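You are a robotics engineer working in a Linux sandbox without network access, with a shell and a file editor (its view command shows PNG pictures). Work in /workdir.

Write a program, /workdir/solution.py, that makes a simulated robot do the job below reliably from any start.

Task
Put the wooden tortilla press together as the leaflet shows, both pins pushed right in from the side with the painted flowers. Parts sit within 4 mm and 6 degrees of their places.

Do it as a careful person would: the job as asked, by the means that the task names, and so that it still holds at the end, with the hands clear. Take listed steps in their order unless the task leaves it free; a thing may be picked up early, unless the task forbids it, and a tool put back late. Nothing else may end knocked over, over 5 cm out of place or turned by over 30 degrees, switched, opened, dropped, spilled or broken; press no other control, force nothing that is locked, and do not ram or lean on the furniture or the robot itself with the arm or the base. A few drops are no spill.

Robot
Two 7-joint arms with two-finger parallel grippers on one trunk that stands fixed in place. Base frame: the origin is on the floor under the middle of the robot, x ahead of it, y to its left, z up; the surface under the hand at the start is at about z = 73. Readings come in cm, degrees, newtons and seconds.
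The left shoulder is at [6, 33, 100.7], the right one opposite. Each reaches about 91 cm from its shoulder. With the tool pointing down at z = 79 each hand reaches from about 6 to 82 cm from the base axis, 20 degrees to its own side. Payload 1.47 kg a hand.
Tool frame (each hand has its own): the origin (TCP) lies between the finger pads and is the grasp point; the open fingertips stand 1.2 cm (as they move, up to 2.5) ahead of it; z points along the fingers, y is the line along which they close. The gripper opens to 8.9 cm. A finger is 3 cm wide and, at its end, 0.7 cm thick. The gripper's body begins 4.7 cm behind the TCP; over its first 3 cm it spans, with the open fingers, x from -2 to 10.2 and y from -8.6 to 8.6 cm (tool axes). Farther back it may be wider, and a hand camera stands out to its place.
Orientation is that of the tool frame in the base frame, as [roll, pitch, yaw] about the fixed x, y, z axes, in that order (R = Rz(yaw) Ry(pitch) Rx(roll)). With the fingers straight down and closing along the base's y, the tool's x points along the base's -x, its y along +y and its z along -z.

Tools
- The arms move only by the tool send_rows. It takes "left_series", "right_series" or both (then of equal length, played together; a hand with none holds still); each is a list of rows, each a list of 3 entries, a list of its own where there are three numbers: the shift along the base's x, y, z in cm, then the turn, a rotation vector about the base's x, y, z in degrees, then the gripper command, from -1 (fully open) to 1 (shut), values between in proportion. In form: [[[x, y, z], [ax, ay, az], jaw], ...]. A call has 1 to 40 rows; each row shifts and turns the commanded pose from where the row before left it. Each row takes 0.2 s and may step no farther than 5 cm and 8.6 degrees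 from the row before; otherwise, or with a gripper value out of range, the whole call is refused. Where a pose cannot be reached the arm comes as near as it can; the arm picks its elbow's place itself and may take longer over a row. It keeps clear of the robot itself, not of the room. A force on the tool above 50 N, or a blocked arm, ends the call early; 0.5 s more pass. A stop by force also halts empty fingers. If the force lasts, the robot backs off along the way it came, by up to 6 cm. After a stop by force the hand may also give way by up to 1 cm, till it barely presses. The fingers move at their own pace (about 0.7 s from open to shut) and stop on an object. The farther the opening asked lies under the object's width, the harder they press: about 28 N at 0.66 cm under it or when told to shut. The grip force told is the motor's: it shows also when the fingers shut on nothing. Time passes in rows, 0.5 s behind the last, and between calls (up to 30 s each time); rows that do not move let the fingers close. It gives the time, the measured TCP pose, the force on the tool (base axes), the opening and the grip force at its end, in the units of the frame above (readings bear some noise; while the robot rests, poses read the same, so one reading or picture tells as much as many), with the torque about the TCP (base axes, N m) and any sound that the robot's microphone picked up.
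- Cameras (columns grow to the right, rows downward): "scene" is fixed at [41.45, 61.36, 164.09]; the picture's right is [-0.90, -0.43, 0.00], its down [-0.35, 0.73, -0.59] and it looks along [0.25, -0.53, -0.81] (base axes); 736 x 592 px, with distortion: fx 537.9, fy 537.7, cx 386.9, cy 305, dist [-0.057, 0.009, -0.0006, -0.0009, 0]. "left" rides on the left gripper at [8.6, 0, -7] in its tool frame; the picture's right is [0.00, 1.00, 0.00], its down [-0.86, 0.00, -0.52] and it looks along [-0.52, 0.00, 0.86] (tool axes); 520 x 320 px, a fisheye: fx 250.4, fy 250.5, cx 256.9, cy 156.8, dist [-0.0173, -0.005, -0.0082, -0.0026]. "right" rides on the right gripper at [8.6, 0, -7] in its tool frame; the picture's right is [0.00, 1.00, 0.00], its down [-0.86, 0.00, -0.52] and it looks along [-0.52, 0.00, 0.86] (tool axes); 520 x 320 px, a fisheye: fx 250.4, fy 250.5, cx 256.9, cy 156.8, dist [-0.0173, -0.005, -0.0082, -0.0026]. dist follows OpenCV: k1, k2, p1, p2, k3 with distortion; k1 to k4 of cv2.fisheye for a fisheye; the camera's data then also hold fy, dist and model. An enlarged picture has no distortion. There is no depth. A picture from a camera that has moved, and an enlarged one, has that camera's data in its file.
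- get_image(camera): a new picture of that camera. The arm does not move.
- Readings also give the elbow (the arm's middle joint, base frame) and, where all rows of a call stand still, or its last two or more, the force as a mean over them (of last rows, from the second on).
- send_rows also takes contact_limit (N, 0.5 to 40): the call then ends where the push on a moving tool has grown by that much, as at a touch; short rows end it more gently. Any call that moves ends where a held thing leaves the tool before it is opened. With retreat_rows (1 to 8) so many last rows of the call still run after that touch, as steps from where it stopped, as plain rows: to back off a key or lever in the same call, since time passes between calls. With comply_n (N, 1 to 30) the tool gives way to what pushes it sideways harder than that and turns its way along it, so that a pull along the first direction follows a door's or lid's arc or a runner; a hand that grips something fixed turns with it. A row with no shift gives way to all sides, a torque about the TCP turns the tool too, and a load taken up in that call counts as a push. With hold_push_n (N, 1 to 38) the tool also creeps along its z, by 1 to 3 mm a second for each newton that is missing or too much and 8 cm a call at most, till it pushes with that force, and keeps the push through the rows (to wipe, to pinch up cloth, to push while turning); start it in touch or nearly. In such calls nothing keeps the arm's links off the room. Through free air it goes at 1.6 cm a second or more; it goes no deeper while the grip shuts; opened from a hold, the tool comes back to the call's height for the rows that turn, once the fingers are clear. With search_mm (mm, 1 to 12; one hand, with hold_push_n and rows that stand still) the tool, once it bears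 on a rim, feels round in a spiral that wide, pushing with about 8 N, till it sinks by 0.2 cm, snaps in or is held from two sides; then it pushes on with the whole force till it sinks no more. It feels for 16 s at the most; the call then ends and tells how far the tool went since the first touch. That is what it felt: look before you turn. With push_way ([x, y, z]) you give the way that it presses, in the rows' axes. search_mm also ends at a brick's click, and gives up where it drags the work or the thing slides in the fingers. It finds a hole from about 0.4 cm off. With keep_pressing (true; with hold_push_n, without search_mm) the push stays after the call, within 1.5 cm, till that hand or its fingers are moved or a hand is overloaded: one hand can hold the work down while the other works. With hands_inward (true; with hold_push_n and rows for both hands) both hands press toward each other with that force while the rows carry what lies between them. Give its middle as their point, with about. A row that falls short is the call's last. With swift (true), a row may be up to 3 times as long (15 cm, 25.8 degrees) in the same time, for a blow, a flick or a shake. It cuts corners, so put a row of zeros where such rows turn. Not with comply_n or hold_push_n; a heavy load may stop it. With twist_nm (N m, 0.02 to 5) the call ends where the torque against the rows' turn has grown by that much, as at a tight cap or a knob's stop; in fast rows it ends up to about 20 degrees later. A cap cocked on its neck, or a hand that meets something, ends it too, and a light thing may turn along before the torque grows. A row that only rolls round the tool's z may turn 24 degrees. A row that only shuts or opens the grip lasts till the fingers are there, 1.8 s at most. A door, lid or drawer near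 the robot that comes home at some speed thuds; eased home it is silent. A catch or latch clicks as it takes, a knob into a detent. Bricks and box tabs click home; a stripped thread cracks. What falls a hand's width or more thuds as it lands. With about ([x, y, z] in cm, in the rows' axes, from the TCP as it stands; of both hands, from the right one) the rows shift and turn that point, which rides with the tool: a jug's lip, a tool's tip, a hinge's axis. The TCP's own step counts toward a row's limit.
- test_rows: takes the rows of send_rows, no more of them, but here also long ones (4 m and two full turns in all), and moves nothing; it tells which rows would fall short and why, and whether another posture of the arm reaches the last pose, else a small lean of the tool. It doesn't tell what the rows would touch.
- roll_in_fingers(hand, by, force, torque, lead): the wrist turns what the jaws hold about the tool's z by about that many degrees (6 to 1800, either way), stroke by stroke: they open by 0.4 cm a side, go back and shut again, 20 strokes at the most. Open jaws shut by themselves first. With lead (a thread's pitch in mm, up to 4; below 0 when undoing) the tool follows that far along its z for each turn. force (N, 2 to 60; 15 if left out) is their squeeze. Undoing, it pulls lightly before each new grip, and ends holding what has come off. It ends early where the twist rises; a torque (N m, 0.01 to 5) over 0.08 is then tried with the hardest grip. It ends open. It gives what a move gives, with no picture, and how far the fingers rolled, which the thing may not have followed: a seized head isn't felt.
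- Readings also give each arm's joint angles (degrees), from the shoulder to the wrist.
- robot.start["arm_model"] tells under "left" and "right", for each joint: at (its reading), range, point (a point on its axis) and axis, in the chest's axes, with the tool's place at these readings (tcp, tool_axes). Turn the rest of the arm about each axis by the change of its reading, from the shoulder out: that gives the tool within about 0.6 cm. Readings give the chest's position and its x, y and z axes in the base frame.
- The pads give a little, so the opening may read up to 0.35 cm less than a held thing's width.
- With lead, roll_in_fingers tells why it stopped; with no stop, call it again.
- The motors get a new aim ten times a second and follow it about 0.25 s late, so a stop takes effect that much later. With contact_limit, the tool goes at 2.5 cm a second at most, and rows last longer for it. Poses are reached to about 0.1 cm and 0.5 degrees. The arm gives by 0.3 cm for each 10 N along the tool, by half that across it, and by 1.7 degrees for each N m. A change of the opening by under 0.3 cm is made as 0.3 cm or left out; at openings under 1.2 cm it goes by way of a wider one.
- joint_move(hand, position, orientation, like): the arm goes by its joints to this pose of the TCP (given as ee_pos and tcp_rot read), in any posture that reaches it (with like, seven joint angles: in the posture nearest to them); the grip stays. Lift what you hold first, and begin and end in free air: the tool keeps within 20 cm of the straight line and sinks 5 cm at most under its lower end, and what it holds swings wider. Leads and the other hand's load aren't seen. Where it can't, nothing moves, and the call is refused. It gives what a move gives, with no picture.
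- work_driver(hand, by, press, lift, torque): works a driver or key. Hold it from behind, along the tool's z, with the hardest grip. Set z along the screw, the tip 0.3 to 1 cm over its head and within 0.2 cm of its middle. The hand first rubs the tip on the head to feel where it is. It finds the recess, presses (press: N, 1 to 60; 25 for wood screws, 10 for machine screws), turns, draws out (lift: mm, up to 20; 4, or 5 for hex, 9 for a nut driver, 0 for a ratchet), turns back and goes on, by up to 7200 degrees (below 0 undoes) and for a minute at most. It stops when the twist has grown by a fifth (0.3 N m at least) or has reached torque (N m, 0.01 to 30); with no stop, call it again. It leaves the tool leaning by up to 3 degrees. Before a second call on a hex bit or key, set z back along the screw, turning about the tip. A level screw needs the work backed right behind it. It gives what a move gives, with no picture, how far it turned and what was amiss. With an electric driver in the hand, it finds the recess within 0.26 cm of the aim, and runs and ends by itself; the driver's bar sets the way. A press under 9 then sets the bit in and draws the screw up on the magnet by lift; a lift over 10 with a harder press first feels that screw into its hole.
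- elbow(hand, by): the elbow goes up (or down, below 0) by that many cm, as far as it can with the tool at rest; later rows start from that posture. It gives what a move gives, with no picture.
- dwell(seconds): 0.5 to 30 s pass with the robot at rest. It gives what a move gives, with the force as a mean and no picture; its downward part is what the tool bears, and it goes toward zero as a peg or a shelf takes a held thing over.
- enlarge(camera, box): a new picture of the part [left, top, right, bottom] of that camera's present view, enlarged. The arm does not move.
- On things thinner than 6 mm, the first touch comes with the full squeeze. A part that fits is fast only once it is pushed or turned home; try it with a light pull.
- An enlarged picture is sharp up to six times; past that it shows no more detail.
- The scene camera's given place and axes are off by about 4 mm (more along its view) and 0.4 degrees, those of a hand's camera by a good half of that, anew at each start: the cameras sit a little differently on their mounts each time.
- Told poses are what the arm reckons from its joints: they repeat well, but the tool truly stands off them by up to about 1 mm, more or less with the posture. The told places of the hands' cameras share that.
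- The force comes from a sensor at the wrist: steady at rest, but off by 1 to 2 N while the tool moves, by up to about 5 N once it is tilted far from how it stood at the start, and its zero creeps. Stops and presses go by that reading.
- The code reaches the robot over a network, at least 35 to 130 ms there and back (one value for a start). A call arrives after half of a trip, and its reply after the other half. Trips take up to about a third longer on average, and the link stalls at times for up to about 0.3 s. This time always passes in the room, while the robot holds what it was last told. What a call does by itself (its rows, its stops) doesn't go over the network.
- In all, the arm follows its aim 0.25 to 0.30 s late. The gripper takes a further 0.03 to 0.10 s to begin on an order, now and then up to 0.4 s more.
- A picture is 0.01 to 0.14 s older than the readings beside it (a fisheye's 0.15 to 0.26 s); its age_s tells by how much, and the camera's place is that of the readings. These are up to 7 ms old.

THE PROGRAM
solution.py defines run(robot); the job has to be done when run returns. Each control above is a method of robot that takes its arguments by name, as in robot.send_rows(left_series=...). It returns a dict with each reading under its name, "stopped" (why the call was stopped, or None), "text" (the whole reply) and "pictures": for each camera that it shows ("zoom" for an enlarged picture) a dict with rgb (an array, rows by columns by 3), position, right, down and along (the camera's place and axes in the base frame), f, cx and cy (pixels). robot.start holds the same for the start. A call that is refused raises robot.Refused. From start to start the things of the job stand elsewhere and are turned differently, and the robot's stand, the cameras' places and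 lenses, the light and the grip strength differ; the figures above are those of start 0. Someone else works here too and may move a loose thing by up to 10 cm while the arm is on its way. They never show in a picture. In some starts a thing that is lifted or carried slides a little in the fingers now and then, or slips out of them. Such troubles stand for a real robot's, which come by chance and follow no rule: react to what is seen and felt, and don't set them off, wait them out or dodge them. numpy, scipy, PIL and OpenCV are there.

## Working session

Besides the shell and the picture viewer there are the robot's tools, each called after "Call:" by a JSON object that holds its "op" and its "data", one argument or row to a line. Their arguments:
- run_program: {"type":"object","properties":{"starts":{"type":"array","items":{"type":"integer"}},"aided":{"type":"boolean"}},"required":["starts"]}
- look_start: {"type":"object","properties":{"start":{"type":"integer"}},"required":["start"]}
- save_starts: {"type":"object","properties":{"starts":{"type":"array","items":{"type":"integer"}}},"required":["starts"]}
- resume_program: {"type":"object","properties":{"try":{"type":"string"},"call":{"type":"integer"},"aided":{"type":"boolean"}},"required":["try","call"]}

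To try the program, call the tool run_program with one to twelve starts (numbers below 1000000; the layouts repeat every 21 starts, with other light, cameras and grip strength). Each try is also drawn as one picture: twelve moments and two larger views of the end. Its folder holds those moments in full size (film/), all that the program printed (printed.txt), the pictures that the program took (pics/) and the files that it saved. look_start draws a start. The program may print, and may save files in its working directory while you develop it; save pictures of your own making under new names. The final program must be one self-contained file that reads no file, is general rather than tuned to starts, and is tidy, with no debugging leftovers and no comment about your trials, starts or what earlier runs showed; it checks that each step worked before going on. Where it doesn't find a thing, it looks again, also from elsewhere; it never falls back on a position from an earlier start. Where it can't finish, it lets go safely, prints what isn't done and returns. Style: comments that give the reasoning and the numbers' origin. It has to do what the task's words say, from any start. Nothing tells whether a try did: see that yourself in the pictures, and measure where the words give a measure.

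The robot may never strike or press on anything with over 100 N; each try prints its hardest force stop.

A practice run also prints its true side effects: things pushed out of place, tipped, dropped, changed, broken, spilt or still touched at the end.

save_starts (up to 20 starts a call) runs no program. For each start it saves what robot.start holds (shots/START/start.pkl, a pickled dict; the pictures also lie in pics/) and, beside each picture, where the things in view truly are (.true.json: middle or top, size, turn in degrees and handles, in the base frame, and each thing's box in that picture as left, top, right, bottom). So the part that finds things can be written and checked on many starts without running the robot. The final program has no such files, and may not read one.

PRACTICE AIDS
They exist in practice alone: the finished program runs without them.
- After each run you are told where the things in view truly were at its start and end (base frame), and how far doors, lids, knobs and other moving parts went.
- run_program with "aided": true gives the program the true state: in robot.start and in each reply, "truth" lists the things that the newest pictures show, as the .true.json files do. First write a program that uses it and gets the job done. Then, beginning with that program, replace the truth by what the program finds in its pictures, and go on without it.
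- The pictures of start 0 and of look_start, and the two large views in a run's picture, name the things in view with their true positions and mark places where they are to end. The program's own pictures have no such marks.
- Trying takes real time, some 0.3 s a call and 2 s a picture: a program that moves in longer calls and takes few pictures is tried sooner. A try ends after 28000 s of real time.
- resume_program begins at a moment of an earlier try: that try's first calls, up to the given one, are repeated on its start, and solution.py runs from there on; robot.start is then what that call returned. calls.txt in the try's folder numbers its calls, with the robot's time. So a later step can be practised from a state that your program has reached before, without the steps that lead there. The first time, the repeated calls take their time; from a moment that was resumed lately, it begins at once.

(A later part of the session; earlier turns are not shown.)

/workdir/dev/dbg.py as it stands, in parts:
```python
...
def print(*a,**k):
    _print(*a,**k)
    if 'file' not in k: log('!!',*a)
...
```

View /workdir/runs/035_start4220/film.png

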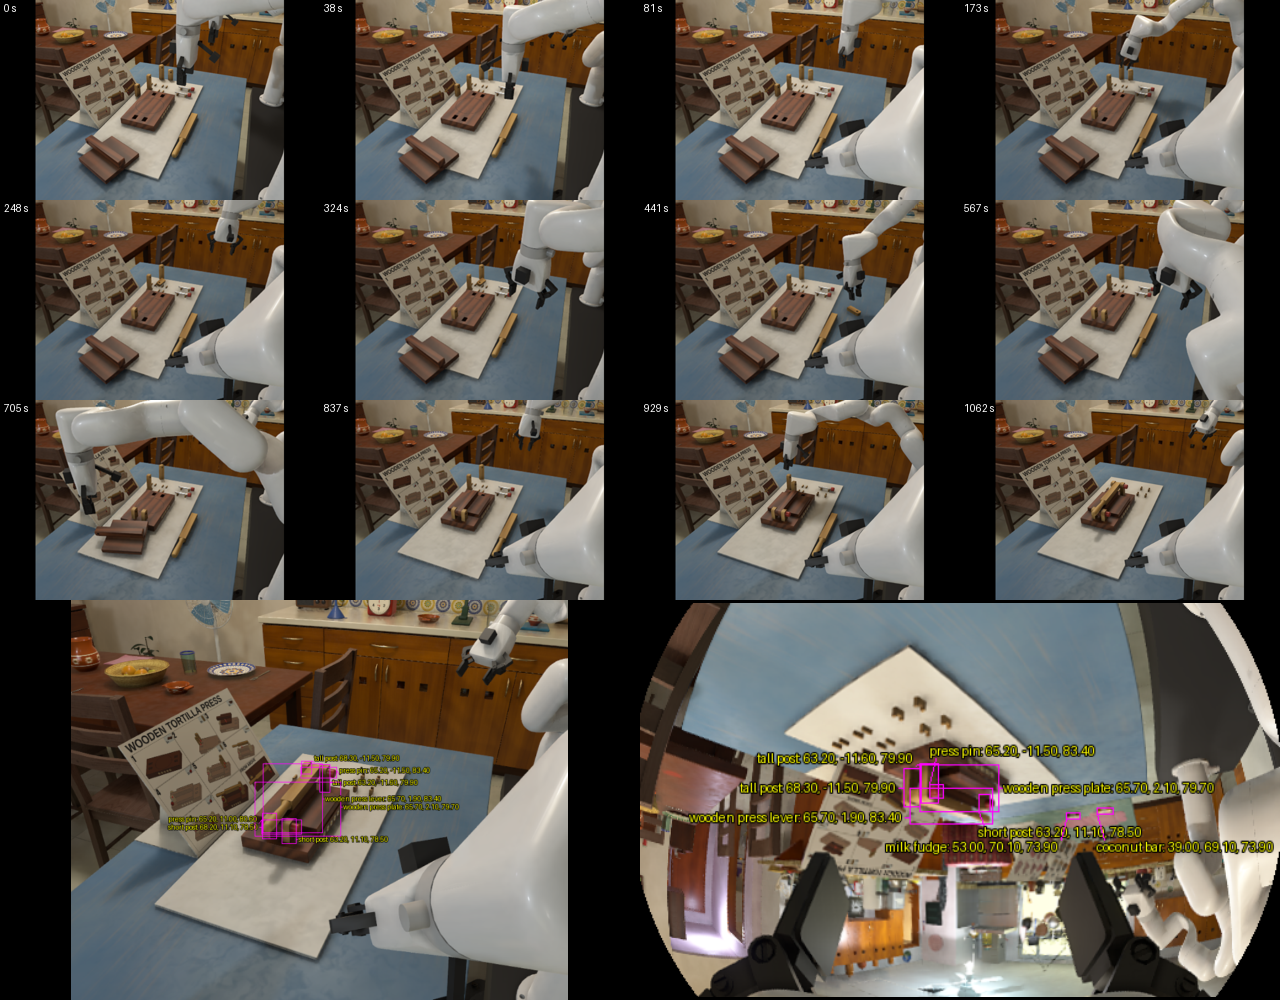

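```bash
cd /workdir && cmp solution.py dev/clean_v9.py && echo same_as_tested && python3 -c "import ast;ast.parse(open('solution.py').read());print('parses')" && wc -l solution.py && (grep -nE "open\(|imwrite|imread|pickle|np\.load|np\.save|truth" solution.py || echo no_file_io_or_truth) && ls runs | tail -25
```

```text
same_as_tested
parses
2057 solution.py
no_file_io_or_truth
033_start0
033_start16
033_start18
033_start5
034_start4200
034_start4201
034_start4202
034_start4203
034_start4204
034_start4205
034_start4206
034_start4207
034_start4208
034_start4209
034_start4210
035_start4211
035_start4212
035_start4213
035_start4214
035_start4215
035_start4216
035_start4217
035_start4218
035_start4219
035_start4220
```

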